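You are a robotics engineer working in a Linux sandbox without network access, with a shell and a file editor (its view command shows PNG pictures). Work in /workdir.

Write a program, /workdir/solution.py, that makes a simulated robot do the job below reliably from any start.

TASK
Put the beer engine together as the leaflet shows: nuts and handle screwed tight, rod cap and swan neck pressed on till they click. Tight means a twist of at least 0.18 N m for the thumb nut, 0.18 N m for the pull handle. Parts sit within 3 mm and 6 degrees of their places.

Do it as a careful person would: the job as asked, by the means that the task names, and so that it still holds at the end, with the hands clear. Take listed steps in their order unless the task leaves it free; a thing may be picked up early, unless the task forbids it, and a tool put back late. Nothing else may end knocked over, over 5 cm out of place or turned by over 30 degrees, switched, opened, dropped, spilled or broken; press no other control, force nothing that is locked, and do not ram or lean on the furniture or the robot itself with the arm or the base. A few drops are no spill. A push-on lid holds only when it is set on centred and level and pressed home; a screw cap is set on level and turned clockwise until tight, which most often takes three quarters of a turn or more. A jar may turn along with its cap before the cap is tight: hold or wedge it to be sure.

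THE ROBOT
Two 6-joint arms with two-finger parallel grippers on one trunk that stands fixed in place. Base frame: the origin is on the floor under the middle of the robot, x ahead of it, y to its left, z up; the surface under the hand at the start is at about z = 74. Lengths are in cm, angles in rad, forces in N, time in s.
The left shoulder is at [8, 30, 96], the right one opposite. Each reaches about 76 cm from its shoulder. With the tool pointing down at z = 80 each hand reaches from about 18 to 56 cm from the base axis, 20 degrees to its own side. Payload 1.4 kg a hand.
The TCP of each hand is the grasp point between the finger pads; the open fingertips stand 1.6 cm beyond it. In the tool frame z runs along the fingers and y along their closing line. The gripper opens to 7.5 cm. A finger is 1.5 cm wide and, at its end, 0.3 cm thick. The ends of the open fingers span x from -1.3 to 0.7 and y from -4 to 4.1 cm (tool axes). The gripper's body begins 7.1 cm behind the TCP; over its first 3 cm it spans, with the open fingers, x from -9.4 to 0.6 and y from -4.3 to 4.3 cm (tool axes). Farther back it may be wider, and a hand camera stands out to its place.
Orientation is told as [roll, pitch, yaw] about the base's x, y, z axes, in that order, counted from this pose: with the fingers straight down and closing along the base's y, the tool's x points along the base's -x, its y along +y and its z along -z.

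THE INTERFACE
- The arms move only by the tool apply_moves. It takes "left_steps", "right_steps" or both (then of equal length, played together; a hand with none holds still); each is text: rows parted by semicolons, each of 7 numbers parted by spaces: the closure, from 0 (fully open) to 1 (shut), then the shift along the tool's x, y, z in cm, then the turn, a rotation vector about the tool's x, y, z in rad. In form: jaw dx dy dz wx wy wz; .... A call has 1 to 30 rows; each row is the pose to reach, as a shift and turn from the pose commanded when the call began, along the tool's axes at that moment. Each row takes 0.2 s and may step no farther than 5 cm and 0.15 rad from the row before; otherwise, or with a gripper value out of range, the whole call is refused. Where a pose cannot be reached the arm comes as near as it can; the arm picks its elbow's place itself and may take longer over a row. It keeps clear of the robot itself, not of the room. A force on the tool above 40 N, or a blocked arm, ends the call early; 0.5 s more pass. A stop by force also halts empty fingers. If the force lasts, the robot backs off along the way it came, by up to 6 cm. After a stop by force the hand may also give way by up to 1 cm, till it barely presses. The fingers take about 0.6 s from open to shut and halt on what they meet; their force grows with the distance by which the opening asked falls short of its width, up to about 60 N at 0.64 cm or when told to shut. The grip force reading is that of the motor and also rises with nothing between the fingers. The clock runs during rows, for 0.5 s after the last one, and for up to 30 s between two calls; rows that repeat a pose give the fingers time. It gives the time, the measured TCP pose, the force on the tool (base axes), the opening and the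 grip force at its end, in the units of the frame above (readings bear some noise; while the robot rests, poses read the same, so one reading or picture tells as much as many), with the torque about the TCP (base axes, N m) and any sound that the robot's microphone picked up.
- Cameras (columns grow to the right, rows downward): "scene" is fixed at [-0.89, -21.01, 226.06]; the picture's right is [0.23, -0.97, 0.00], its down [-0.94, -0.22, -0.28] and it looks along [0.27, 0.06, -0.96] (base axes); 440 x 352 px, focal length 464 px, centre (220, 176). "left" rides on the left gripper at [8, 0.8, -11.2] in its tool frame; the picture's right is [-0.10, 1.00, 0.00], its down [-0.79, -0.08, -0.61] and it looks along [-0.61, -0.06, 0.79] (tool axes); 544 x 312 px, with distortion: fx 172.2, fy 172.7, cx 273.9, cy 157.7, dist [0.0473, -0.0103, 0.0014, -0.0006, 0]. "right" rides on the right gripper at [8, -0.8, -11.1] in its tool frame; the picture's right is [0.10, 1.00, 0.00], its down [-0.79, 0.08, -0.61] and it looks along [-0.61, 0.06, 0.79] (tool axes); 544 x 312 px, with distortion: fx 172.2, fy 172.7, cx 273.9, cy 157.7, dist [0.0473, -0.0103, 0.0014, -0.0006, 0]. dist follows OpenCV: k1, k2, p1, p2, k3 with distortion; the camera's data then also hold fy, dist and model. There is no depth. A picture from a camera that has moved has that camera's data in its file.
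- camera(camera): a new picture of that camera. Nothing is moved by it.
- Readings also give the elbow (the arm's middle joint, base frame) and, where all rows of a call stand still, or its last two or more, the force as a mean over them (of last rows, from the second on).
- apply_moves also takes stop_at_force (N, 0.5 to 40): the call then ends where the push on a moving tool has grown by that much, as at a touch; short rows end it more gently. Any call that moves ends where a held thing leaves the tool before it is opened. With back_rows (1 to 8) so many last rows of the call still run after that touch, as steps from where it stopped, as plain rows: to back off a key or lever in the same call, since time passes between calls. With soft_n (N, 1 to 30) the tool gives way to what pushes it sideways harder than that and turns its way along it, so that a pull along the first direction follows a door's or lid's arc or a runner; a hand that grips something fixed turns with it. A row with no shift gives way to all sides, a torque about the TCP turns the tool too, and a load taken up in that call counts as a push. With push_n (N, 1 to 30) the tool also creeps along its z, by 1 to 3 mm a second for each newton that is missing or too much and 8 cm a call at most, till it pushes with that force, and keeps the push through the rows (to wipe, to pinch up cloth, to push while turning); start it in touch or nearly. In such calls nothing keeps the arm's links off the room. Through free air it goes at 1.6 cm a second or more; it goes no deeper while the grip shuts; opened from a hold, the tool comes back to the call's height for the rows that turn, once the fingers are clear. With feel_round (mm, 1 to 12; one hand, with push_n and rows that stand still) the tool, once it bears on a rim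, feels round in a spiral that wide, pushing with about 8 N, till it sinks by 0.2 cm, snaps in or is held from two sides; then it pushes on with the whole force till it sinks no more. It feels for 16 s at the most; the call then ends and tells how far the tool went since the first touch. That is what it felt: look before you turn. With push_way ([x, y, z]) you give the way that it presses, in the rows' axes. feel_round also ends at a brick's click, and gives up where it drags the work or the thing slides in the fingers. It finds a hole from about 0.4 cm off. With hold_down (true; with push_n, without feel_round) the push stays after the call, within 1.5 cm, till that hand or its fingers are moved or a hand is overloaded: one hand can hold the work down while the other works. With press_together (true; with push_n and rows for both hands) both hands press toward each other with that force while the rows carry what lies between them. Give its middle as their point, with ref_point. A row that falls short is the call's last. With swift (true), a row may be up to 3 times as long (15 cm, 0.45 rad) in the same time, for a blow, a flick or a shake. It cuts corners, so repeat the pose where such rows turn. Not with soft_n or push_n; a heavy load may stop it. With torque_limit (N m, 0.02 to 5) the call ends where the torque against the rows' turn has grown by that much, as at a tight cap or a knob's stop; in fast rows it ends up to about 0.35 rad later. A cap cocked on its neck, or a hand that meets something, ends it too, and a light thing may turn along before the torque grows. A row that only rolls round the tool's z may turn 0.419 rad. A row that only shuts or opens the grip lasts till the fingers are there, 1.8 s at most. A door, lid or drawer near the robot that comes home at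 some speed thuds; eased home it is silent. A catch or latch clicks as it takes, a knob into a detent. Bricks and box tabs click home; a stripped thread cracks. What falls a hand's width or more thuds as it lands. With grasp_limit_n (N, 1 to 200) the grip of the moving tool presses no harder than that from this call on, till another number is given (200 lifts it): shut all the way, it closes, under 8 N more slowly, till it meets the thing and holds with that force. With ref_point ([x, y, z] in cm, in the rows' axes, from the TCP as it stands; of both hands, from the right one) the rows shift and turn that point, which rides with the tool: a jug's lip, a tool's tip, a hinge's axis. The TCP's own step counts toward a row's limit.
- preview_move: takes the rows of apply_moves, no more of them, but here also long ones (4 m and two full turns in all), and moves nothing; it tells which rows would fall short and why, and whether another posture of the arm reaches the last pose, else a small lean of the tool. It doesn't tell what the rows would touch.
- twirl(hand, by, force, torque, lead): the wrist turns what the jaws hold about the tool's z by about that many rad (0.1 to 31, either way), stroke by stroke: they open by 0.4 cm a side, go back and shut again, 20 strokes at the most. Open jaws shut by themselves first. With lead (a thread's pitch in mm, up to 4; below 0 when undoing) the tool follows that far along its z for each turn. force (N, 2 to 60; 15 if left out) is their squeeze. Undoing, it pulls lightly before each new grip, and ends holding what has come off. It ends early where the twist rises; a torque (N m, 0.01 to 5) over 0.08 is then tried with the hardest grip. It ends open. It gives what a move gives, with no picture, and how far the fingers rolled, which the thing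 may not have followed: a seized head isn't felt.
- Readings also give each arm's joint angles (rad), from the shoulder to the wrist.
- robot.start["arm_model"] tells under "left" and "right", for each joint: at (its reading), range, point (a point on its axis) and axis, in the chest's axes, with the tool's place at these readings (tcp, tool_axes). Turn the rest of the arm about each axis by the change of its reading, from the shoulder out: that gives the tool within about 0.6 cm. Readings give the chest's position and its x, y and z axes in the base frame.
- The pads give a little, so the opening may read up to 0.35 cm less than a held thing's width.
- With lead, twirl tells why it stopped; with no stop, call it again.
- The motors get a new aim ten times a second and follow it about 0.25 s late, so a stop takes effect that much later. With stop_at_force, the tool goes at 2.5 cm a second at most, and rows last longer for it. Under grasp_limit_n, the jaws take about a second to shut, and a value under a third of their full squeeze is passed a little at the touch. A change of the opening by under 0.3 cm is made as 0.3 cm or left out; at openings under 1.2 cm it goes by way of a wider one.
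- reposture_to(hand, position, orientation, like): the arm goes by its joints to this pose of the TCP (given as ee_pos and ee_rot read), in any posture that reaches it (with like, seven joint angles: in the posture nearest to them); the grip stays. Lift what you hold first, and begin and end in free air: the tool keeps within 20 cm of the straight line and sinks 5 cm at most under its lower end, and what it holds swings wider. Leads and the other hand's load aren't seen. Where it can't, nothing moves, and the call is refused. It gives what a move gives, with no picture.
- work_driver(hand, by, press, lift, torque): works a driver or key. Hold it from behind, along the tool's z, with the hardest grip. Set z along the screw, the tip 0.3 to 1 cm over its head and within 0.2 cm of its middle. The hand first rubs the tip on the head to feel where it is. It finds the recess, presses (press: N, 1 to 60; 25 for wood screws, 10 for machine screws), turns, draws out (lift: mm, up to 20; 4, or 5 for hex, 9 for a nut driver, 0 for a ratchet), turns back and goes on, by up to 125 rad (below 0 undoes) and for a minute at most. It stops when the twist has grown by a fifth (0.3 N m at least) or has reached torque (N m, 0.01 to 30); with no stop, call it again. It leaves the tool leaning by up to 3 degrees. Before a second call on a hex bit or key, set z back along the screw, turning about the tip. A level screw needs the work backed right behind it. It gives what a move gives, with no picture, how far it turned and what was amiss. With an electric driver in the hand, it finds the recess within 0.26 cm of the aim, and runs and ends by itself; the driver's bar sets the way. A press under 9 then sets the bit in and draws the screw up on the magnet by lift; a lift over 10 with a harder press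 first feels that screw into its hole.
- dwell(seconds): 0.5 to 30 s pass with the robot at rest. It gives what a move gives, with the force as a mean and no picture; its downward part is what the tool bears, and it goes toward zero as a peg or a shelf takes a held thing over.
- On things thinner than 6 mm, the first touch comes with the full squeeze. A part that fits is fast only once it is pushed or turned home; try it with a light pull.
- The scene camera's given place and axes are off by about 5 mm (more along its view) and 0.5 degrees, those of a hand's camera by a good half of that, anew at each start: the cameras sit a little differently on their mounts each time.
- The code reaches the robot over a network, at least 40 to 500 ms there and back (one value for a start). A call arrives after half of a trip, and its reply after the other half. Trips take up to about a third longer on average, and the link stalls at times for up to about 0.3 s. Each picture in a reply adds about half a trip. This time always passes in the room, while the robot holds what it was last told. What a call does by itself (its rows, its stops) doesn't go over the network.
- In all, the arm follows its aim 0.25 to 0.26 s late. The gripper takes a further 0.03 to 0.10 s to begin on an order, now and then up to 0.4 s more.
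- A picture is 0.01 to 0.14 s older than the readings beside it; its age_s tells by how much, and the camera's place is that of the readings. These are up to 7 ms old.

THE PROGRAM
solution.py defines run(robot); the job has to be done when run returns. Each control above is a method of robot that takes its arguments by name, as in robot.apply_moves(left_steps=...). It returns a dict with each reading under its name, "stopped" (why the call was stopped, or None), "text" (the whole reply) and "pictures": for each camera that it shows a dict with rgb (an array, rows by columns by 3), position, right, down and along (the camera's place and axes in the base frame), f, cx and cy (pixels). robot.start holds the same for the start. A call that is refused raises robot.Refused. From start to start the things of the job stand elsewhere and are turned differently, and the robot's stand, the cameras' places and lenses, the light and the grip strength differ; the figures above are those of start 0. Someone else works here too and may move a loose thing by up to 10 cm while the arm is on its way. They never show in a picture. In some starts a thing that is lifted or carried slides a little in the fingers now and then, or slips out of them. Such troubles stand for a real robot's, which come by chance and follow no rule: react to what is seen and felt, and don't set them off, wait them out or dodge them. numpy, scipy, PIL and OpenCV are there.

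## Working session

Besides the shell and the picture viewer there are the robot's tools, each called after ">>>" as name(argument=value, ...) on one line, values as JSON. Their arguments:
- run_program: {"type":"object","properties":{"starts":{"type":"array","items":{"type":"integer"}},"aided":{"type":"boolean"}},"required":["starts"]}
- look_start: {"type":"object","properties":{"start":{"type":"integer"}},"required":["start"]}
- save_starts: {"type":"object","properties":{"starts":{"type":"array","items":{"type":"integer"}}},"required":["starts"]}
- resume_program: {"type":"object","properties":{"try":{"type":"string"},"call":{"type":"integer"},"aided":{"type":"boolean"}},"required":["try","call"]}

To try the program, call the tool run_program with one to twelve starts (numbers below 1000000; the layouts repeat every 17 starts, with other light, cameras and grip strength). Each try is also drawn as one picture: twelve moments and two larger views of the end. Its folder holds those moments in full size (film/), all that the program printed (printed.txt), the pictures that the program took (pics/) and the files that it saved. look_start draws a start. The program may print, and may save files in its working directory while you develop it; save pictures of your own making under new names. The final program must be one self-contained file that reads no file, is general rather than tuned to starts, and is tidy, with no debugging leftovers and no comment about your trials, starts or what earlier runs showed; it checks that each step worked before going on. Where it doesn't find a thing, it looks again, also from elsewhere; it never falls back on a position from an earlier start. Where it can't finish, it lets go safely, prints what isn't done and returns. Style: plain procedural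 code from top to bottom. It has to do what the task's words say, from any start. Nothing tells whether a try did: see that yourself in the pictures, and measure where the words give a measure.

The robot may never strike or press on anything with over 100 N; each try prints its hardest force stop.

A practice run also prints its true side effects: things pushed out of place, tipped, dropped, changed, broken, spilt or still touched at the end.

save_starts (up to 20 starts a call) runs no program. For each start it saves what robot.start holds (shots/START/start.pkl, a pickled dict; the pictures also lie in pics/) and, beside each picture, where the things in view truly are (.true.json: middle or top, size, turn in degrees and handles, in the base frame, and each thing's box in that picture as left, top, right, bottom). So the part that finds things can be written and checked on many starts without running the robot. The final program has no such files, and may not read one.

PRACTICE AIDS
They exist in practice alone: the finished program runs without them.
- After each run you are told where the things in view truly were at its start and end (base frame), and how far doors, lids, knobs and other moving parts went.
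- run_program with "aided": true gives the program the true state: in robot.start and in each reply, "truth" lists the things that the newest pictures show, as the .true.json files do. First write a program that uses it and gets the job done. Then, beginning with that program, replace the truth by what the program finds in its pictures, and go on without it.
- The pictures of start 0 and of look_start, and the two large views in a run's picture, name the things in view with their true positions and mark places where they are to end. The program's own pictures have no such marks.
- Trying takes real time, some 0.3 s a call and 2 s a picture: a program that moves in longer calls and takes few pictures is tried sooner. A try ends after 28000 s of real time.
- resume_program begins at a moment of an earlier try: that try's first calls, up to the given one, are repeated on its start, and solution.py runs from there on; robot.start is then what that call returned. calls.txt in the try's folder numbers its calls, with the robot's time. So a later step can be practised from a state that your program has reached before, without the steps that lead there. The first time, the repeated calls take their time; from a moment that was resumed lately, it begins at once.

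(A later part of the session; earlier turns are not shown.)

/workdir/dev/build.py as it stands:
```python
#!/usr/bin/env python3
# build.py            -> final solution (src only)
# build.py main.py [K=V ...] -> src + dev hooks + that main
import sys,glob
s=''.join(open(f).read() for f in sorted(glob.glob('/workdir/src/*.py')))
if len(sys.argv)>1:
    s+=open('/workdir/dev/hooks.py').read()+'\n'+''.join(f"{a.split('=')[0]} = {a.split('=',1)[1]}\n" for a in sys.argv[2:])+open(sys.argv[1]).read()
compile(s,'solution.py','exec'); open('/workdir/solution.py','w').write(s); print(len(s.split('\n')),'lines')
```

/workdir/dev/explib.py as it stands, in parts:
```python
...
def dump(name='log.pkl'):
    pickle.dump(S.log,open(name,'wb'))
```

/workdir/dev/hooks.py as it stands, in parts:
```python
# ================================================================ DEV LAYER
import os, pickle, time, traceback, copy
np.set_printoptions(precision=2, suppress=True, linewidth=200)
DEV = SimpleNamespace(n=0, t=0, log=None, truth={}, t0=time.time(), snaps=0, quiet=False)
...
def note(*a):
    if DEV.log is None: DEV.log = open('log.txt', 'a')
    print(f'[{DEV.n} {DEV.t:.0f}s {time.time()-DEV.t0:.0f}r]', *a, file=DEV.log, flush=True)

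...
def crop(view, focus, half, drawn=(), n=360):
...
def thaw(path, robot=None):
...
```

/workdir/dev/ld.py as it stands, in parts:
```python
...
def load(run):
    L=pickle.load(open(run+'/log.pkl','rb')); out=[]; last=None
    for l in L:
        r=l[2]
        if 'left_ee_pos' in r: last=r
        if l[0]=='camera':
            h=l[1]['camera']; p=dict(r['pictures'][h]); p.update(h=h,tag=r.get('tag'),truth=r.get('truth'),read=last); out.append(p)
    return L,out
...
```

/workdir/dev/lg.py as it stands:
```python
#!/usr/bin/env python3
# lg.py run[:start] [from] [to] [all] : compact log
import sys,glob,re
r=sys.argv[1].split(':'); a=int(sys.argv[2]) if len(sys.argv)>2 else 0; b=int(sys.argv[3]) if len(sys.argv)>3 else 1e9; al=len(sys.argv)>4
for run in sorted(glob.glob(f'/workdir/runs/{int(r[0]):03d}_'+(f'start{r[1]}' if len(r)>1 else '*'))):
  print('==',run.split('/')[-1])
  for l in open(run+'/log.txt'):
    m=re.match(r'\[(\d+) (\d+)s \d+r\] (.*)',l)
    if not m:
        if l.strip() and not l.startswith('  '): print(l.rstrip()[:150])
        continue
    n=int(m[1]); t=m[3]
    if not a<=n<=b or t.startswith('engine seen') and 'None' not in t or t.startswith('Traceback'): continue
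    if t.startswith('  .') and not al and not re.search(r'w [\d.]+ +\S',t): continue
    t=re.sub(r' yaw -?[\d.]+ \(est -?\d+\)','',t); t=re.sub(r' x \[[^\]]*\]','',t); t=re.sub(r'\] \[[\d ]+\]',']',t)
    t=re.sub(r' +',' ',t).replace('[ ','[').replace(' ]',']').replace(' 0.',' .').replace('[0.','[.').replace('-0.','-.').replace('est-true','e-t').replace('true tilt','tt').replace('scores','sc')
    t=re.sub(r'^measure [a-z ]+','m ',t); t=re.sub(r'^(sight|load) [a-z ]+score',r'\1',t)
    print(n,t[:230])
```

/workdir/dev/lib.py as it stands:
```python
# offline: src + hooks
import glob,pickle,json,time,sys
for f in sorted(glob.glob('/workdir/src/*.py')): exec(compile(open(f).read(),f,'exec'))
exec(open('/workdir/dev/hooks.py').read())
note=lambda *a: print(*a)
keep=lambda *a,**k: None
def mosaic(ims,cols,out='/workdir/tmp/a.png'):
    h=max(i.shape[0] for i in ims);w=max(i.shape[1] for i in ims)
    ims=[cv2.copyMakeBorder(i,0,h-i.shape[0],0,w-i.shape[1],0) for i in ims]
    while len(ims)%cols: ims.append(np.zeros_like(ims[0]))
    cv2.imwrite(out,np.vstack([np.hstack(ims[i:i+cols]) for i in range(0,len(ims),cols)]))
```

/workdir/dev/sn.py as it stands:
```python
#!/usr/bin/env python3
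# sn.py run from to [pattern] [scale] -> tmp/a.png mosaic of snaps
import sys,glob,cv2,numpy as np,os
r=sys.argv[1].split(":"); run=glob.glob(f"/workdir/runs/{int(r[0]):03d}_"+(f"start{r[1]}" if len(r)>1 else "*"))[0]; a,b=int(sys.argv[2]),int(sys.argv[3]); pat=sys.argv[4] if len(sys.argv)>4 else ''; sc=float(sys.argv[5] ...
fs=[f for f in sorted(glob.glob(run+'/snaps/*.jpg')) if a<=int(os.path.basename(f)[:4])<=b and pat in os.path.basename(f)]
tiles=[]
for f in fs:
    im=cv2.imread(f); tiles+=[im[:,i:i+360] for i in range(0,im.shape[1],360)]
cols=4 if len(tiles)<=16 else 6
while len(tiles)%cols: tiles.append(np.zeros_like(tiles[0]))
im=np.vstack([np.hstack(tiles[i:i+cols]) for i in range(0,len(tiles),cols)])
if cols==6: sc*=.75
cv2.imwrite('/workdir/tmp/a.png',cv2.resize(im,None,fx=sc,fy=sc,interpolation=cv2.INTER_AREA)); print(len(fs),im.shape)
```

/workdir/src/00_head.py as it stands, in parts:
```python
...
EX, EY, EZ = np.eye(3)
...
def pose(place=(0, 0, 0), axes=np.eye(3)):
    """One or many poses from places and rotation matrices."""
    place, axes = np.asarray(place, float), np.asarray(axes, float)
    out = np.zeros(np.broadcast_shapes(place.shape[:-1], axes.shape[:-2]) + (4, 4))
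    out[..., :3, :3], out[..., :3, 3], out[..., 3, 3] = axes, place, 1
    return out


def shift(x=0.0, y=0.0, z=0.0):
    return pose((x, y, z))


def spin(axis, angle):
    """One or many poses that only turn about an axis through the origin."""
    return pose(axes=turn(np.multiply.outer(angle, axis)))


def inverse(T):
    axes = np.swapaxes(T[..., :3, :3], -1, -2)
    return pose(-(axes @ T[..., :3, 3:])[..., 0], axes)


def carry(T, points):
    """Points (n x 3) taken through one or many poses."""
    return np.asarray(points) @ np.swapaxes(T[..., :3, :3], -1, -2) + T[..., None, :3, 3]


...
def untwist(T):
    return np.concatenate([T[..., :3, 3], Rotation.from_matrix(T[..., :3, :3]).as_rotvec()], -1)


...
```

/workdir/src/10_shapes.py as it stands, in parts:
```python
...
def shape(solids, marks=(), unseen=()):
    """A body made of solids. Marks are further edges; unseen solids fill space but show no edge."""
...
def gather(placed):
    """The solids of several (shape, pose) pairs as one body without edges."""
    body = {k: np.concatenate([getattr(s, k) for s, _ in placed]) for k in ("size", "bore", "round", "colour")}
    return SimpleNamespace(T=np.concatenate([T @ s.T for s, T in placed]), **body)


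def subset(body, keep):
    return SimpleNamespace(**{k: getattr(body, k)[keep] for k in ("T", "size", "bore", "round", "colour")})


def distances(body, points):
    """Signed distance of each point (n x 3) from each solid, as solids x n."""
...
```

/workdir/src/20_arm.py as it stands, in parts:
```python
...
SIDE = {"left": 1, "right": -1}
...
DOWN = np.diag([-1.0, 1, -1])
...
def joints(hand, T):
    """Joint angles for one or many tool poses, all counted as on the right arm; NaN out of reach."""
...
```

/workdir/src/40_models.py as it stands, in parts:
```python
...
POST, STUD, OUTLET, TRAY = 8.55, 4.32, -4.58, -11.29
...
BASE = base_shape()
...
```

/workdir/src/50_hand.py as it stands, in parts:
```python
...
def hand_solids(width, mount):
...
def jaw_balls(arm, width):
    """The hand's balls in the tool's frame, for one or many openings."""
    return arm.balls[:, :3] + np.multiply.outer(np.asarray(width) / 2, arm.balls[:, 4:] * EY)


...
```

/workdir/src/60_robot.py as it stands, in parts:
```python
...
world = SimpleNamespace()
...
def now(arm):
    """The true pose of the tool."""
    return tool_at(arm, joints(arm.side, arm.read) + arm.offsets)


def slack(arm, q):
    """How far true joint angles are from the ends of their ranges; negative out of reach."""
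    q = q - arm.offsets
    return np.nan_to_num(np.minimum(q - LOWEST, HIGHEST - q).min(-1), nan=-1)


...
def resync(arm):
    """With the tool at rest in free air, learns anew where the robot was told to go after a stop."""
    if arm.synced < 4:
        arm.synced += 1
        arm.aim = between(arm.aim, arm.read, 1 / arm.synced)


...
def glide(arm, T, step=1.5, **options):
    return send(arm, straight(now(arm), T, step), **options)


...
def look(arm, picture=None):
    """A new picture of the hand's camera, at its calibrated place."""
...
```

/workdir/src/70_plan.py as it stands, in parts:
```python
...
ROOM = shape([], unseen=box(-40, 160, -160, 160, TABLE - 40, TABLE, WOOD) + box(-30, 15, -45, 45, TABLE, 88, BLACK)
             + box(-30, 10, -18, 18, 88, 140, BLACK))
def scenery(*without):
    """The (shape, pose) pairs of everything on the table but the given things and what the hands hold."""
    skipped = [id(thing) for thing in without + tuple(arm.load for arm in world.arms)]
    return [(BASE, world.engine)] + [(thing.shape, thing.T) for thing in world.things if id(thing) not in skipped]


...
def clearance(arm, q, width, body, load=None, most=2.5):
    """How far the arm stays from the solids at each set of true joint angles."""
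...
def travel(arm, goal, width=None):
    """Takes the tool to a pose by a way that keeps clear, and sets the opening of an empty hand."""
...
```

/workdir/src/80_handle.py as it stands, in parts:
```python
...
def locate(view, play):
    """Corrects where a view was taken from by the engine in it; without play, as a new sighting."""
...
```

>>> run_program(starts=[7,2,4], aided=true)

```text
start 7: the program ran to its end; ended at 89 s after 44 calls; force stops 0; side effects: be seal is still touched; picture: runs/020_start7/film.png
truly, at the start (base frame, cm): inlet poppet middle [37.8, 40.2, 75.3], turned -104.0 degrees; sealing ring middle [48.2, -24.5, 77.0], turned -95.0 degrees; pump cylinder middle [35.3, 23.3, 77.7], turned 136.0 degrees; piston middle [45.3, 15.7, 80.0], turned -88.0 degrees; cylinder head middle [32.5, -9.8, 75.3], turned 156.0 degrees; gland bush middle [44.4, 48.8, 75.1], turned 139.0 degrees; rocker arm middle [65.4, -22.9, 76.6], turned -81.0 degrees; pivot pin middle [46.3, -32.3, 76.8], turned -95.0 degrees; drip catcher middle [29.1, 9.4, 75.0], turned -64.0 degrees; pump clip middle [34.9, -53.5, 78.2], turned 164.0 degrees; thumb nut middle [46.4, 3.2, 74.8], turned -93.0 degrees; thumb nut middle [28.3, -24.7, 74.8], turned -75.0 degrees; rod cap middle [42.2, -1.5, 74.9], turned -59.0 degrees; swan neck middle [55.0, 29.9, 82.6], turned -92.0 degrees; pull handle middle [49.0, -38.6, 85.5], turned -95.0 degrees; peg board middle [47.6, -30.9, 75.7], turned -95.0 degrees
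truly, at the end (base frame, cm): inlet poppet middle [37.8, 40.2, 75.3], turned -104.0 degrees; sealing ring middle [48.1, -24.6, 79.0], turned -85.0 degrees; pump cylinder middle [35.3, 23.3, 77.7], turned 136.0 degrees; piston middle [45.3, 15.7, 80.0], turned -88.0 degrees; cylinder head middle [32.5, -9.8, 75.3], turned 156.0 degrees; gland bush middle [44.4, 48.8, 75.1], turned 139.0 degrees; rocker arm middle [65.4, -22.9, 76.6], turned -81.0 degrees; pivot pin middle [46.3, -32.4, 76.8], turned -95.0 degrees; drip catcher middle [29.1, 9.4, 75.0], turned -64.0 degrees; pump clip middle [34.9, -53.5, 78.2], turned 164.0 degrees; thumb nut middle [46.4, 3.2, 74.8], turned -93.0 degrees; thumb nut middle [28.3, -24.7, 74.8], turned -75.0 degrees; rod cap middle [42.2, -1.5, 74.9], turned -59.0 degrees; swan neck middle [55.0, 29.9, 82.6], turned -92.0 degrees; pull handle middle [49.0, -38.6, 85.5], turned -95.0 degrees; peg board middle [47.6, -31.0, 75.7], turned -95.0 degrees
 ~~~~~~~~^^^^^^
  File "<string>", line 45, in dev_step
  File "solution.py", line 1420, in bring
    travel(arm, tools[1])
    ~~~~~~^^^^^^^^^^^^^^^
  File "solution.py", line 980, in travel
    raise Trouble(f"no clear way for the {arm.side} arm")
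<run_path>.Trouble: no clear way for the left arm

start 2: the program ran to its end; ended at 245 s after 171 calls; force stops 0; side effects: none; picture: runs/020_start2/film.png
truly, at the start (base frame, cm): inlet poppet middle [35.3, 35.7, 75.3], turned -104.0 degrees; sealing ring middle [46.5, -4.2, 77.0], turned -91.0 degrees; pump cylinder middle [57.1, 50.0, 77.7], turned 124.0 degrees; piston middle [28.1, 18.6, 80.0], turned -89.0 degrees; cylinder head middle [28.9, 8.2, 75.3], turned -66.0 degrees; gland bush middle [24.4, 63.4, 75.1], turned 73.0 degrees; rocker arm middle [59.0, -29.2, 76.6], turned 9.0 degrees; pivot pin middle [45.1, -12.1, 76.8], turned -91.0 degrees; drip catcher middle [24.1, 28.5, 75.0], turned -86.0 degrees; pump clip middle [39.8, -29.3, 78.2], turned -47.0 degrees; thumb nut middle [57.7, 1.7, 74.8], turned -66.0 degrees; thumb nut middle [39.7, 22.7, 74.8], turned 19.0 degrees; rod cap middle [30.6, 28.7, 74.9], turned -167.0 degrees; swan neck middle [45.5, 46.6, 82.6], turned -88.0 degrees; pull handle middle [48.2, -18.2, 85.5], turned -91.0 degrees; peg board middle [46.4, -10.7, 75.7], turned -91.0 degrees
truly, at the end (base frame, cm): sealing ring middle [52.0, 17.4, 76.4], turned -107.0 degrees; pump cylinder middle [51.9, 17.5, 80.4], turned 109.0 degrees; piston middle [52.0, 17.5, 83.8], turned -160.0 degrees; cylinder head middle [28.9, 8.2, 75.3], turned -66.0 degrees; gland bush middle [24.4, 63.4, 75.1], turned 73.0 degrees; rocker arm middle [59.0, -29.2, 76.6], turned 9.0 degrees; pivot pin middle [45.1, -12.1, 76.8], turned -91.0 degrees; drip catcher middle [24.1, 28.5, 75.0], turned -86.0 degrees; thumb nut middle [57.7, 1.7, 74.8], turned -66.0 degrees; thumb nut middle [39.7, 22.7, 74.8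], turned 19.0 degrees; rod cap middle [30.6, 28.7, 74.9], turned -167.0 degrees; swan neck middle [45.5, 46.6, 82.6], turned -88.0 degrees; pull handle middle [48.2, -18.2, 85.5], turned -92.0 degrees; peg board middle [46.4, -10.7, 75.7], turned -91.0 degrees; brass polish tin middle [82.0, -32.0, 79.1], turned -90.0 degrees; parts block middle [41.4, 49.5, 75.0], turned -88.0 degrees
_step(k, d); d = None
    ~~~~~~~~^^^^^^
  File "<string>", line 44, in dev_step
  File "<string>", line 35, in dev_pick
  File "solution.py", line 1297, in take
    raise Trouble(f"the hand shut to {arm.width} cm on the {part.name}")
<run_path>.Trouble: the hand shut to 0.0 cm on the cylinder head

start 4: the program ran to its end; ended at 97 s after 44 calls; force stops 0; side effects: be seal is still touched; picture: runs/020_start4/film.png
truly, at the start (base frame, cm): inlet poppet middle [66.2, 22.6, 75.3], turned -44.0 degrees; sealing ring middle [50.0, -20.0, 77.0], turned -90.0 degrees; pump cylinder middle [28.6, 51.4, 77.7], turned -72.0 degrees; piston middle [38.1, 26.1, 80.0], turned 116.0 degrees; cylinder head middle [32.8, -25.1, 75.3], turned 166.0 degrees; gland bush middle [43.8, 10.1, 75.1], turned 112.0 degrees; rocker arm middle [45.0, -47.7, 76.6], turned 151.0 degrees; pivot pin middle [48.8, -28.0, 76.8], turned -90.0 degrees; drip catcher middle [32.0, 15.9, 75.0], turned -155.0 degrees; pump clip middle [63.1, -27.4, 78.2], turned -146.0 degrees; thumb nut middle [37.5, 2.7, 74.8], turned -31.0 degrees; thumb nut middle [39.4, -6.5, 74.8], turned -7.0 degrees; rod cap middle [46.3, -12.0, 74.9], turned 35.0 degrees; swan neck middle [58.9, 40.4, 82.6], turned -71.0 degrees; pull handle middle [52.0, -34.0, 85.5], turned -90.0 degrees; parts block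 middle [54.2, 42.0, 75.0], turned -71.0 degrees
truly, at the end (base frame, cm): inlet poppet middle [66.2, 22.6, 75.3], turned -44.0 degrees; sealing ring middle [49.8, -20.0, 79.5], turned -89.0 degrees; pump cylinder middle [28.6, 51.4, 77.7], turned -72.0 degrees; piston middle [38.1, 26.1, 80.0], turned 116.0 degrees; cylinder head middle [32.8, -25.1, 75.3], turned 166.0 degrees; gland bush middle [43.8, 10.1, 75.1], turned 112.0 degrees; rocker arm middle [45.0, -47.7, 76.6], turned 151.0 degrees; pivot pin middle [48.8, -28.0, 76.8], turned -90.0 degrees; drip catcher middle [32.0, 15.9, 75.0], turned -155.0 degrees; pump clip middle [63.1, -27.4, 78.2], turned -146.0 degrees; thumb nut middle [37.5, 2.7, 74.8], turned -31.0 degrees; thumb nut middle [39.4, -6.5, 74.8], turned -7.0 degrees; rod cap middle [46.3, -12.0, 74.9], turned 35.0 degrees; swan neck middle [58.9, 40.4, 82.6], turned -71.0 degrees; pull handle middle [52.0, -34.0, 85.5], turned -90.0 degrees; peg board middle [50.0, -26.5, 75.7], turned -90.0 degrees
e 45, in dev_step
  File "solution.py", line 1418, in bring
    choose_stand(part, step, move)
    ~~~~~~~~~~~~^^^^^^^^^^^^^^^^^^
  File "solution.py", line 1409, in choose_stand
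    raise Trouble(f"the {part.name} sits badly in the hand")
<run_path>.Trouble: the sealing ring sits badly in the hand
```

```bash
cd /workdir; python3 dev/lg.py 20 34 | cut -c1-190
```

```text
== 020_start2
35 calibrated 16 engine [51.97 18.02 74.] -89.9578785827283 [(array([.54, .59, -.66, 3.48, -1.07, -1.23]), array([.93, .85, -.13])), (array([.38, .63, -.77, -2.78, -2.58, -3.85]), array([-1.
35 PLAN sealing ring left score .49 final True width .53 tilt 50 az -100 G [-.95 -2.63 1.51]
37 sight .63 [117] stand [.04 -.04 -.21] e-t [-.02 .02 .] tt 0 z [76.8, 77.3]
39 sight .55 [94] stand [. .01 -.12] e-t [-. -. .] tt 0 z [76.8, 77.3]
41 sight .46 [81] stand [.01 -.02 -.17] e-t [-.01 .01 .] tt 0 z [76.8, 77.3]
45 load .42 [87] e-t [.14 .13 .11] tt 1 z [79.0, 79.6]
49 INHAND sealing ring [-.08 -.08 .13] [.5 -5.4 .3]
49 m [-. -.02 5.11] z[-4.5 .9] yaw-5.7 sc [.45 .5 .54 .37] e-t [.05 .34 -.05] tt 4 z [79.0, 79.9] 
52 m [-.64 .13 4.24] z[-.2 -.1] yaw-4.4 sc [.48 .46 .54 .37] e-t [.01 .36 -.11] tt 1 z [78.3, 78.9] 
55 m [-.86 .08 4.1] z[2.9 .4] yaw-4.8 sc [.49 .5 .55 .35] e-t [.05 .46 -.15] tt 2 z [78.2, 78.9] 
58 m [-.63 .11 3.94] z[.3 .4] yaw-4.3 sc [.5 .49 .54 .44] e-t [-.01 .55 -.11] tt 1 z [78.1, 78.6] 
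62 CHECK sealing ring [.01 .03 2.51] z[.2 .7] yaw-.0 sc [.19 .18] e-t [. .41 -.54] tt 18 z [76.0, 78.6]
62 PLAN inlet poppet left score .77 final True width 1.28 tilt 10 az -0 G [-.3 . 3.42]
65 sight .56 [80] stand [.14 -.68 -.12] e-t [-.06 .29 .] tt 0 z [74.0, 76.7]
67 sight .53 [77] stand [.16 -.69 -.04] e-t [-.07 .3 .] tt 0 z [74.0, 76.7]
69 sight .45 [76] stand [.15 -.7 .01] e-t [-.06 .3 .] tt 0 z [74.0, 76.7]
73 load .33 [47] e-t [-.06 .34 .] tt 1 z [76.4, 79.1]
77 INHAND inlet poppet [.03 -.08 .21] [.9 -.1 -.]
77 m [-.11 -.27 4.77] z[-.3 .2] yaw90.5 sc [.53 .42 .49 .22] e-t [-.09 .55 -.01] tt 0 z [78.7, 81.4] 
80 m [-.08 -.05 3.93] z[-.2 -.] yaw90.2 sc [.51 .39 .5 .16] e-t [.02 .52 .05] tt 1 z [77.8, 80.6] 
86 m [.05 -.03 2.56] z[-.1 .6] yaw90.1 sc [.5 .44 .49 .23] e-t [-.05 .58 -.02] tt 0 z [76.6, 79.3] 
86 SEATED inlet poppet .21 [.05 -.03 2.56] z[-.1 .6] yaw90.1
91 CHECK inlet poppet [.06 . 2.5] z[-.2 .3] yaw90.1 sc [.53 .31] e-t [-.02 .58 -.08] tt 0 z [76.6, 79.3]
91 PLAN pump cylinder left score 1.10 final True width 5.44 tilt 35 az -25 G [-.74 . 4.88]
93 sight .22 [140] stand [-.03 -.58 .04] e-t [.01 .25 .] tt 0 z [74.0, 81.5]
95 sight .19 [141] stand [-.07 -.61 .11] e-t [.03 .26 .] tt 0 z [74.0, 81.5]
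97 sight .28 [130] stand [-.01 -.6 .04] e-t [.01 .26 .] tt 0 z [74.0, 81.5]
101 load .27 [112] e-t [.07 .44 -.06] tt 1 z [76.1, 83.6]
105 INHAND pump cylinder [.18 -.04 -.06] [.7 -. -.3]
105 m [.05 -.37 5.01] z[-.8 -.7] yaw64.5 sc [.52 .33 .53 .42] e-t [.18 .55 -.14] tt 1 z [79.1, 86.7] 
108 m [-.02 -.2 3.82] z[-.4 .3] yaw65.1 sc [.52 .47 .53 .55] e-t [.12 .5 -.13] tt 0 z [78.0, 85.5] 
111 m [-.07 -.09 3.84] z[.1 .4] yaw65.1 sc [.52 .46 .54 .56] e-t [.14 .51 -.21] tt 1 z [77.9, 85.6] 
116 m [.09 .04 2.58] z[-. -.2] yaw64.9 sc [.53 .37 .55 .42] e-t [.12 .56 -.17] tt 1 z [76.7, 84.3] 
116 SEATED pump cylinder .01 [.09 .04 2.58] z[-. -.2] yaw64.9
121 CHECK pump cylinder [.05 .01 2.53] z[.1 .4] yaw64.9 sc [.33 .28] e-t [.03 .49 -.12] tt 0 z [76.7, 84.2]
121 PLAN piston left score 1.08 final True width .98 tilt 25 az -15 G [-.58 . 9.5]
123 sight .57 [244] stand [-.06 -.33 -.11] e-t [.03 .14 .] tt 0 z [74.0, 86.0]
125 sight .55 [244] stand [-.07 -.33 -.18] e-t [.03 .14 .] tt 0 z [74.0, 86.0]
127 sight .56 [244] stand [-.07 -.32 -.3] e-t [.03 .14 .] tt 0 z [74.0, 86.0]
131 load .56 [206] e-t [-.05 .13 .03] tt 0 z [76.4, 88.4]
135 INHAND piston [.04 -.07 -.26] [.7 .8 -.2]
135 m [-.28 -.33 11.68] z[.1 .4] yaw65.3 sc [.57 .57 .51 .38 .54 .42] e-t [.03 .63 .36] tt 1 z [85.3, 97.4] | sup [.01 -.05 2.5] z[.1 .2] yaw64.9
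138 m [.04 -.24 10.33] z[.1 .3] yaw64.8 sc [.58 .59 .51 .36 .53 .47] e-t [-. .61 .32] tt 1 z [84.0, 96.1] | sup [.01 -.06 2.5] z[.2 .1] yaw64.9
141 m [.06 -.17 10.38] z[.2 .2] yaw65.1 sc [.58 .59 .58 .36 .53 .53] e-t [-.05 .58 .27] tt 1 z [84.0, 96.1] | sup [. -.05 2.51] z[.2 .1] yaw64.9
144 m [.11 -.17 10.19] z[. -.1] yaw65.0 sc [.58 .59 .52 .36 .51 .48] e-t [.03 .64 .28] tt 1 z [83.8, 95.9] | sup [-.01 -.06 2.5] z[.2 .] yaw64.9
157 m [.02 -.03 4.1] z[-. .4] yaw65.0 sc [.55 .57 .32 .39 .44 .46] e-t [.02 .53 .29] tt 0 z [77.8, 89.9] | sup [. -.04 2.52] z[.2 -.] yaw64.9
157 SEATED piston .3 [.02 -.03 4.1] z[-. .4] yaw65.0
162 CHECK piston [-.03 -.02 4.1] z[. -.2] yaw65.0 sc [.57 .44] e-t [-.03 .58 .28] tt 0 z [77.8, 89.8]
162 PLAN cylinder head left score .99 final True width 5.58 tilt 35 az -0 G [-. 3.46 2.08]
164 sight .60 [182] stand [.01 -.08 -.34] e-t [-. .03 .] tt 0 z [74.0, 76.6]
165  . l 3 at [10.82 -21.31 7.72] F [0 -1 1] w 7.01 left hand out of reach, approached as far as the arm can: row 2 (row 2: the arm would meet the robot's body; short by 1.2 cm and .0 rad)
166 sight .57 [215] stand [.03 -.1 -.33] e-t [-.01 .04 .] tt 0 z [74.0, 76.6]
167  . l 6 at [10.73 -21.29 7.54] F [0 0 0] w 7.01 left hand out of reach, approached as far as the arm can: row 1 (row 1: the arm would meet the robot's body; short by .8 cm and .0 rad)
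168 sight .55 [215] stand [.02 -.11 -.36] e-t [-.01 .05 .] tt 0 z [74.0, 76.6]
169  . l 20 at [10.74 -21.29 7.51] F [0 0 1] w 7.01 left hand out of reach, approached as far as the arm can: row 1 (row 1: the arm would meet the robot's body; short by 2.0 cm and .0 rad)
170  . l 2 at [10.74 -21.29 7.51] F [1 0 2] w 7.01 left hand out of reach, approached as far as the arm can: row 1 (row 1: the arm would meet the robot's body; short by 3.6 cm and .0 rad)
<run_path>.Trouble: the hand shut to 0.0 cm on the cylinder head
== 020_start4
34 calibrated 16 engine [57.24 2.37 74.] -90.0254024973179 [(array([.52, .32, -.67, -.54, -1.53, -1.14]), array([-.49, .46, .05])), (array([-.73, 1.05, -.51, 1.94, .67, -2.]), array([.54, -.
34 PLAN sealing ring left score .44 final True width .53 tilt 50 az -95 G [-.95 -2.63 1.51]
36 sight .57 [118] stand [.1 .43 -.34] e-t [-.04 -.18 .] tt 0 z [76.8, 77.3]
38 sight .48 [100] stand [.11 .4 -.38] e-t [-.05 -.17 .] tt 0 z [76.8, 77.3]
40 sight .47 [77] stand [.11 .39 -.39] e-t [-.05 -.17 .] tt 0 z [76.8, 77.3]
44 load .42 [83] e-t [.17 -.21 .03] tt 1 z [79.1, 79.8]
<run_path>.Trouble: the sealing ring sits badly in the hand
== 020_start7
34 calibrated 16 engine [57.13 -1.73 74.] -89.51434562406003 [(array([.63, 1.16, -.9 , .83, 1.62, 1.74]), array([-.48, .06, .25])), (array([.22, .24, -.38, -3.96, .25, -2.32]), array([-1.72,
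34 PLAN sealing ring left score .30 final True width .53 tilt 50 az -40 G [-.95 2.63 1.51]
36 sight .59 [119] stand [-.21 -.18 -.21] e-t [.09 .08 .] tt 0 z [76.8, 77.3]
38 sight .38 [102] stand [-.19 -.23 -.27] e-t [.08 .1 .] tt 0 z [76.8, 77.3]
40 sight .48 [81] stand [-.19 -.22 -.23] e-t [.08 .09 .] tt 0 z [76.8, 77.3]
44 load .57 [84] e-t [.06 .29 .15] tt 1 z [78.7, 79.3]
<run_path>.Trouble: no clear way for the left arm
```

```bash
cd /workdir; python3 dev/lg.py 20:2 46 62 all | grep ' \. '; python3 dev/sn.py 20:2 49 91
```

```text
46  . l 17 at [-1.34 -2.62 6.74] F [3 0 0] w .46 
47  . r 12 at [22.44 -3.66 19.19] F [-5 -2 -1] w 7.5 
50  . l 6 at [-1.53 -2.45 5.77] F [1 6 5] w .46 
53  . l 5 at [-1.73 -2.44 5.71] F [-2 12 10] w .46 
56  . l 5 at [-1.53 -2.39 5.55] F [-2 16 11] w .46 
59  . l 1 at [-1.6 -2. 5.54] F [1 16 11] w 1.18 
60  . l 4 at [-3.55 -1.8 7.13] F [1 -1 -1] w 1.16 
62 PLAN inlet poppet left score .77 final True width 1.28 tilt 10 az -0 G [-.3 . 3.42]
13 (1440, 2160, 3)
```

View /workdir/tmp/a.png

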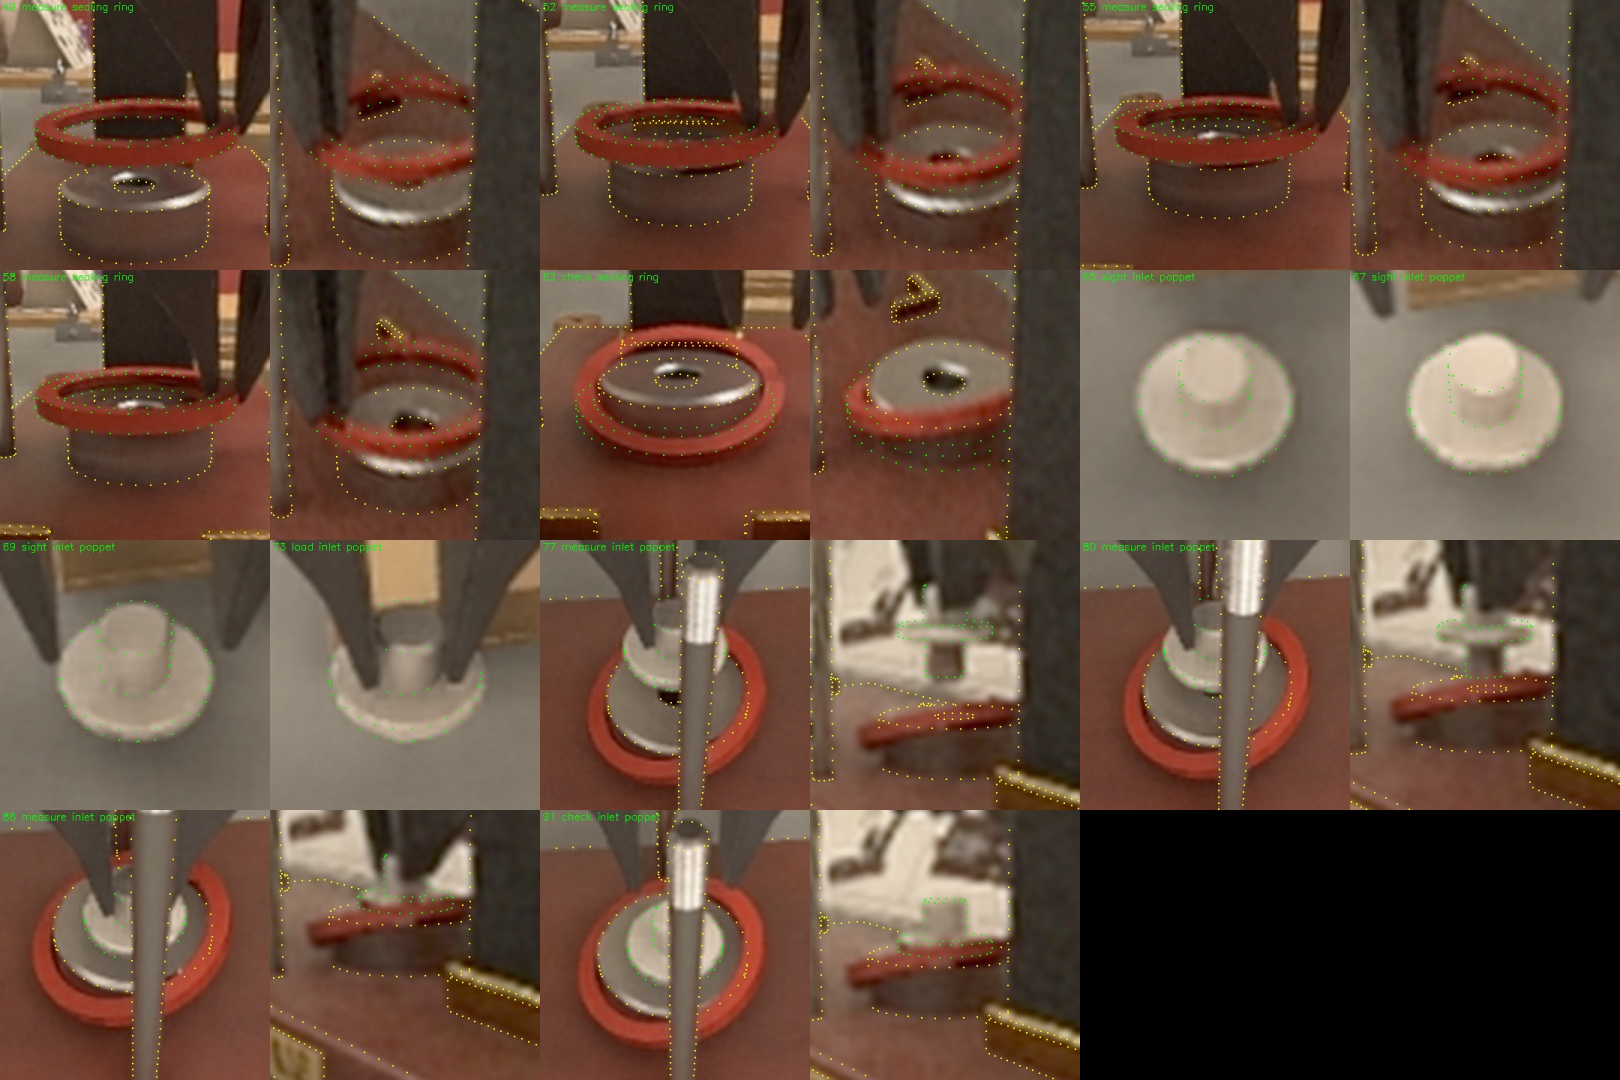

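```bash
cd /workdir; cat > tmp/t1.py <<'E'
exec(open('/workdir/dev/lib.py').read())
ims=[]
for n in ('0049','0052','0055','0058'):
    d=thaw(glob.glob(f'/workdir/runs/020_start2/ck/{n}_v_measure*')[0])
    v=d['views'][0]; arm=v.arm
    E=inverse(world.engine)
    c=carry(v.tool,jaw_balls(arm,.46)); D=distances(gather(scenery(d['part'])),c)-arm.balls[:,3]
    k=np.argsort(D.min(0))[:3]; print(n,D.min(0)[k],jaw_balls(arm,.46)[k].tolist(),carry(E,c[k])[0])
    print('  stud tops in tool',carry(inverse(v.tool)@world.engine,[(0,-STUD,12.61),(0,-STUD,10),(0,STUD,12.61)]).round(2).tolist())
    w=d['views'][1]
    hs=shape(hand_solids(.46,arm.mount))
    if n=='0055':
        f=carry(world.engine,[(-2,-3,11)])[0]
        ims+=[crop(w,f,9,[],700),crop(w,f,9,[(BASE,world.engine,None),(hs,v.tool,None)],700)]
mosaic(ims,2)
E
OMP_NUM_THREADS=1 python3 tmp/t1.py
```

```text
0049 [0.8 0.8 0.8] [[-1.3533573415368296, -0.4805432903415573, 0.22378614157872206], [-1.1277939614303165, -0.4631789038822415, 0.5502366070138601], [-1.595717994629998, -0.4992007694095456, -0.12697446489945813]] [-0.32 -3.02  7.56]
  stud tops in tool [[-5.45, -1.78, -2.75], [-3.48, -1.76, -1.04], [-4.99, 6.82, -3.38]]
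0052 [0.87 0.91 0.96] [[-4.165930268769073, -1.293103729517393, -4.619087114034387], [0.3217074468085106, 0.41797872340425535, 1.4], [-2.944433299591606, -0.8580887991424991, -2.59576185647674]] [-2.11 -3.63 12.05]
  stud tops in tool [[-6.09, -1.84, -3.51], [-4.26, -1.85, -1.65], [-5.67, 6.78, -3.91]]
0055 [0.88 0.91 1.02] [[0.3217074468085106, 0.41797872340425535, 1.4], [-4.165930268769073, -1.293103729517393, -4.619087114034387], [-2.944433299591606, -0.8580887991424991, -2.59576185647674]] [-1.12 -2.03  4.59]
  stud tops in tool [[-6.13, -1.86, -3.51], [-4.33, -1.84, -1.62], [-5.73, 6.76, -3.99]]
0058 [0.69 0.84 0.85] [[0.3217074468085106, 0.41797872340425535, 1.4], [0.10611968085106382, 0.41797872340425535, 1.4], [0.3299665119963785, 0.4319771389769126, 1.1368297872340425]] [-0.85 -2.    4.39]
  stud tops in tool [[-6.27, -1.89, -3.58], [-4.4, -1.88, -1.77], [-5.92, 6.73, -4.02]]
```

View /workdir/tmp/a.png

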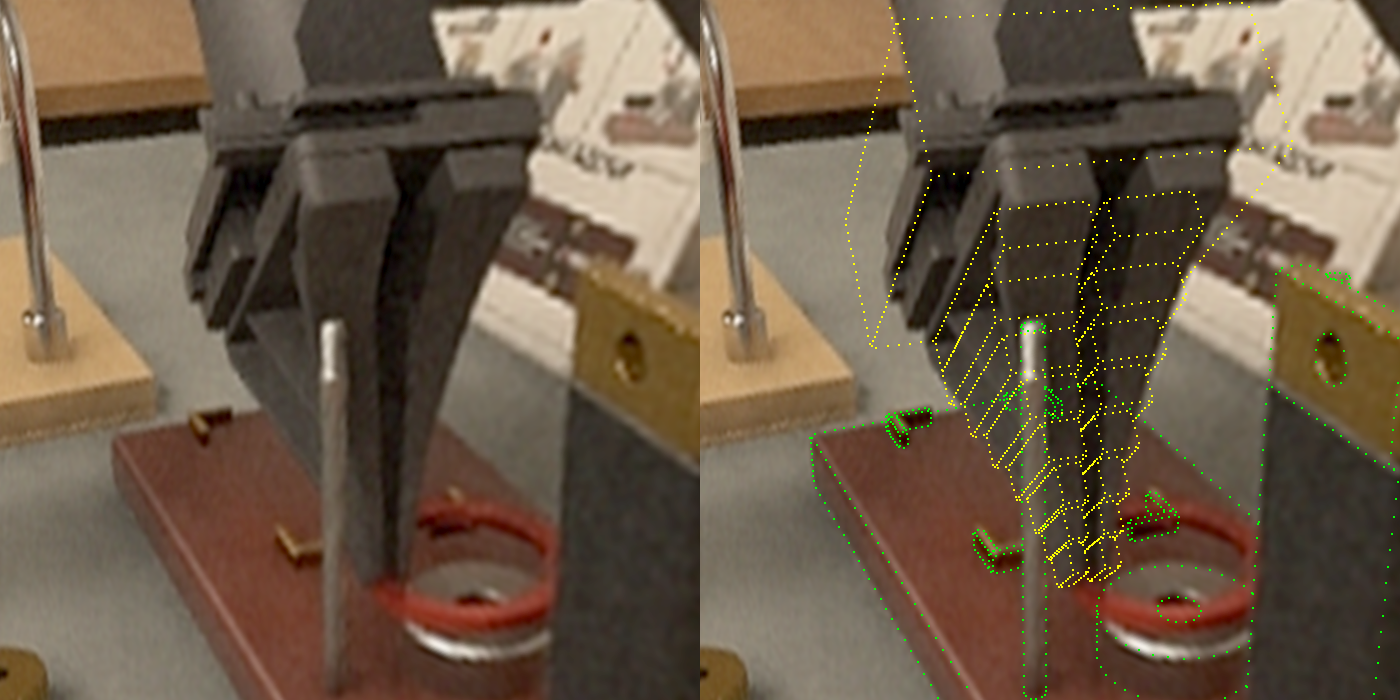

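```bash
cd /workdir; cat > dev/m_exp.py <<'E'
def run(robot):
  try:
    d = thaw(glob.glob('/workdir/runs/020_start2/ck/*calibrated*')[0], robot)
    arm = world.arms[0]; DEV.quiet = True; rng = np.random.default_rng(0); out = []
    # robot body map
    for a in world.arms:
      for k in range(110):
        while True:
            T = pose((rng.uniform(18, 42), SIDE[a.side] * rng.uniform(-25, 62), rng.uniform(75.5, 84))) @ spin(EZ, rng.uniform(-1.6, 1.6)) @ spin(EY, -rng.uniform(-.4, 1.2)) @ pose(axes=DOWN)
            if k % 3 == 0: T = T @ spin(EZ, rng.uniform(-1.5, 1.5))
            q = joints(a.side, T); q2 = joints(a.side, shift(x=9) @ T)
            if slack(a, q + a.offsets) > .03 and slack(a, q2 + a.offsets) > .03 and -1 < clearance(a, q[None], 7.5, subset(ROOM, [1, 2]), most=8)[0] < 5: break
        rows = [shift(x=9, z=6) @ T, shift(x=9) @ T, T]
        txt = '; '.join(' '.join(f'{v:.4f}' for v in (0, *untwist(inverse(a.aim) @ R))) for R in rows)
        try: r = robot.preview_move(**{a.side + '_steps': txt})['text']
        except Exception as e: r = 'EXC ' + str(e)
        out.append((a.side, T, r))
    pickle.dump(out, open('body.pkl', 'wb'))
    top = carry(world.engine, [(0, -STUD, 12.61)])[0]; res = []
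    travel(arm, pose(top + (0, 6, 6), DOWN), 2.0)
    v = look(arm); locate(v, None); arm.stand = v.tool @ inverse(now(arm)) @ arm.stand
    pts = [(x, y) for y in (0, -1.4, -2.1, -2.8, -3.5, -4.2) for x in (1.2, 0, -2, -4, -5.5, -7, -8.5, -10)] + [(-2, 2.1), (-5.5, 2.1), (-7, 1.4)]
    for x, y in pts:
        T = pose(top - DOWN @ (x, y, 0), DOWN)
        z0 = 2.6 if (abs(y) < 2.2 and x > -3) else 0.5 if x > -5 else -1.5
        glide(arm, shift(z=max(z0, (now(arm) - T)[2, 3])) @ T, 3); glide(arm, shift(z=z0) @ T, 3); resync(arm)
        r = glide(arm, shift(z=-8.3) @ T, 1.0, stop_at_force=5)
        v = now(arm); p = carry(inverse(v), [top])[0]
        note('probe', x, y, p, arm.force.round(0), bool(r['stopped'])); res.append((x, y, p, arm.force, r['stopped']))
        glide(arm, shift(z=3.2) @ T, 3); resync(arm)
    pickle.dump(res, open('probe.pkl', 'wb'))
  except Exception:
    note(traceback.format_exc()); print(traceback.format_exc()[-300:])
E
python3 dev/build.py dev/m_exp.py
```

```text
1718 lines
```

>>> resume_program(try="020_start2", call=35, aided=true)

```text
start 2: the program ran to its end; ended at 73 s after 0 calls; force stops 0; side effects: none; picture: runs/021_start2/film.png
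truly, at the start (base frame, cm): inlet poppet middle [35.3, 35.7, 75.3], turned -104.0 degrees; sealing ring middle [46.5, -4.2, 77.0], turned -91.0 degrees; pump cylinder middle [57.1, 50.0, 77.7], turned 124.0 degrees; piston middle [28.1, 18.6, 80.0], turned -89.0 degrees; cylinder head middle [28.9, 8.2, 75.3], turned -66.0 degrees; gland bush middle [24.4, 63.4, 75.1], turned 73.0 degrees; rocker arm middle [59.0, -29.2, 76.6], turned 9.0 degrees; pivot pin middle [45.1, -12.1, 76.8], turned -91.0 degrees; drip catcher middle [24.1, 28.5, 75.0], turned -86.0 degrees; pump clip middle [39.8, -29.3, 78.2], turned -47.0 degrees; thumb nut middle [57.7, 1.7, 74.8], turned -66.0 degrees; thumb nut middle [39.7, 22.7, 74.8], turned 19.0 degrees; rod cap middle [30.6, 28.7, 74.9], turned -167.0 degrees; swan neck middle [45.5, 46.6, 82.6], turned -88.0 degrees; pull handle middle [48.2, -18.2, 85.5], turned -91.0 degrees; peg board middle [46.4, -10.7, 75.7], turned -91.0 degrees
truly, at the end (base frame, cm): inlet poppet middle [35.3, 35.7, 75.3], turned -104.0 degrees; sealing ring middle [46.5, -4.2, 77.0], turned -91.0 degrees; pump cylinder middle [57.1, 50.0, 77.7], turned 124.0 degrees; piston middle [28.1, 18.6, 80.0], turned -89.0 degrees; cylinder head middle [28.9, 8.2, 75.3], turned -66.0 degrees; gland bush middle [24.4, 63.4, 75.1], turned 73.0 degrees; rocker arm middle [59.0, -29.2, 76.6], turned 9.0 degrees; pivot pin middle [45.1, -12.1, 76.8], turned -91.0 degrees; drip catcher middle [24.1, 28.5, 75.0], turned -86.0 degrees; pump clip middle [39.8, -29.3, 78.2], turned -47.0 degrees; thumb nut middle [57.7, 1.7, 74.8], turned -66.0 degrees; thumb nut middle [39.7, 22.7, 74.8], turned 19.0 degrees; rod cap middle [30.6, 28.7, 74.9], turned -167.0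 degrees; swan neck middle [45.5, 46.6, 82.6], turned -88.0 degrees; pull handle middle [48.2, -18.2, 85.5], turned -92.0 degrees; parts block middle [41.4, 49.5, 75.0], turned -88.0 degrees
Traceback (most recent call last):
  File "solution.py", line 1687, in run
    d = thaw(glob.glob('/workdir/runs/020_start2/ck/*calibrated*')[0], robot)
             ^^^^
NameError: name 'glob' is not defined. Did you forget to import 'glob'?
```

```bash
cd /workdir; grep probe runs/021*/log.txt | sed 's/^[^]]*\] probe //' | sed 's/  */ /g'; python3 - <<'E'
import pickle,glob,collections,re
o=pickle.load(open(glob.glob('/workdir/runs/021*/body.pkl')[0],'rb'))
c=collections.Counter(re.sub(r'-?[\d.]+','N',r)[:260] for _,_,r in o)
for k,v in c.most_common(8): print(v,k)
E
```

```text
Traceback (most recent call last):
  File "<stdin>", line 2, in <module>
IndexError: list index out of range
```

```bash
cd /workdir; sed -i 's/^import os, pickle, time, traceback, copy/import os, pickle, time, traceback, copy, glob/' dev/hooks.py; python3 dev/build.py dev/m_exp.py
```

```text
1718 lines
```

>>> resume_program(try="020_start2", call=35, aided=true)

```text
start 2: the program ran to its end; ended at 436 s after 426 calls; force stops 0; side effects: none; picture: runs/022_start2/film.png
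truly, at the start (base frame, cm): inlet poppet middle [35.3, 35.7, 75.3], turned -104.0 degrees; sealing ring middle [46.5, -4.2, 77.0], turned -91.0 degrees; pump cylinder middle [57.1, 50.0, 77.7], turned 124.0 degrees; piston middle [28.1, 18.6, 80.0], turned -89.0 degrees; cylinder head middle [28.9, 8.2, 75.3], turned -66.0 degrees; gland bush middle [24.4, 63.4, 75.1], turned 73.0 degrees; rocker arm middle [59.0, -29.2, 76.6], turned 9.0 degrees; pivot pin middle [45.1, -12.1, 76.8], turned -91.0 degrees; drip catcher middle [24.1, 28.5, 75.0], turned -86.0 degrees; pump clip middle [39.8, -29.3, 78.2], turned -47.0 degrees; thumb nut middle [57.7, 1.7, 74.8], turned -66.0 degrees; thumb nut middle [39.7, 22.7, 74.8], turned 19.0 degrees; rod cap middle [30.6, 28.7, 74.9], turned -167.0 degrees; swan neck middle [45.5, 46.6, 82.6], turned -88.0 degrees; pull handle middle [48.2, -18.2, 85.5], turned -91.0 degrees; peg board middle [46.4, -10.7, 75.7], turned -91.0 degrees
truly, at the end (base frame, cm): sealing ring middle [46.5, -4.2, 77.0], turned -91.0 degrees; pump cylinder middle [57.1, 50.0, 77.7], turned 124.0 degrees; piston middle [28.1, 18.6, 80.0], turned -89.0 degrees; cylinder head middle [28.9, 8.2, 75.3], turned -66.0 degrees; gland bush middle [24.4, 63.4, 75.1], turned 73.0 degrees; rocker arm middle [59.0, -29.2, 76.6], turned 9.0 degrees; pivot pin middle [45.1, -12.1, 76.8], turned -91.0 degrees; drip catcher middle [24.1, 28.5, 75.0], turned -86.0 degrees; pump clip middle [39.8, -29.3, 78.2], turned -47.0 degrees; thumb nut middle [57.7, 1.7, 74.8], turned -66.0 degrees; thumb nut middle [39.7, 22.7, 74.8], turned 19.0 degrees; swan neck middle [45.5, 46.6, 82.6], turned -88.0 degrees; pull handle middle [48.2, -18.2, 85.5], turned -92.0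 degrees; peg board middle [46.4, -10.7, 75.7], turned -91.0 degrees; parts block middle [41.4, 49.5, 75.0], turned -88.0 degrees
```

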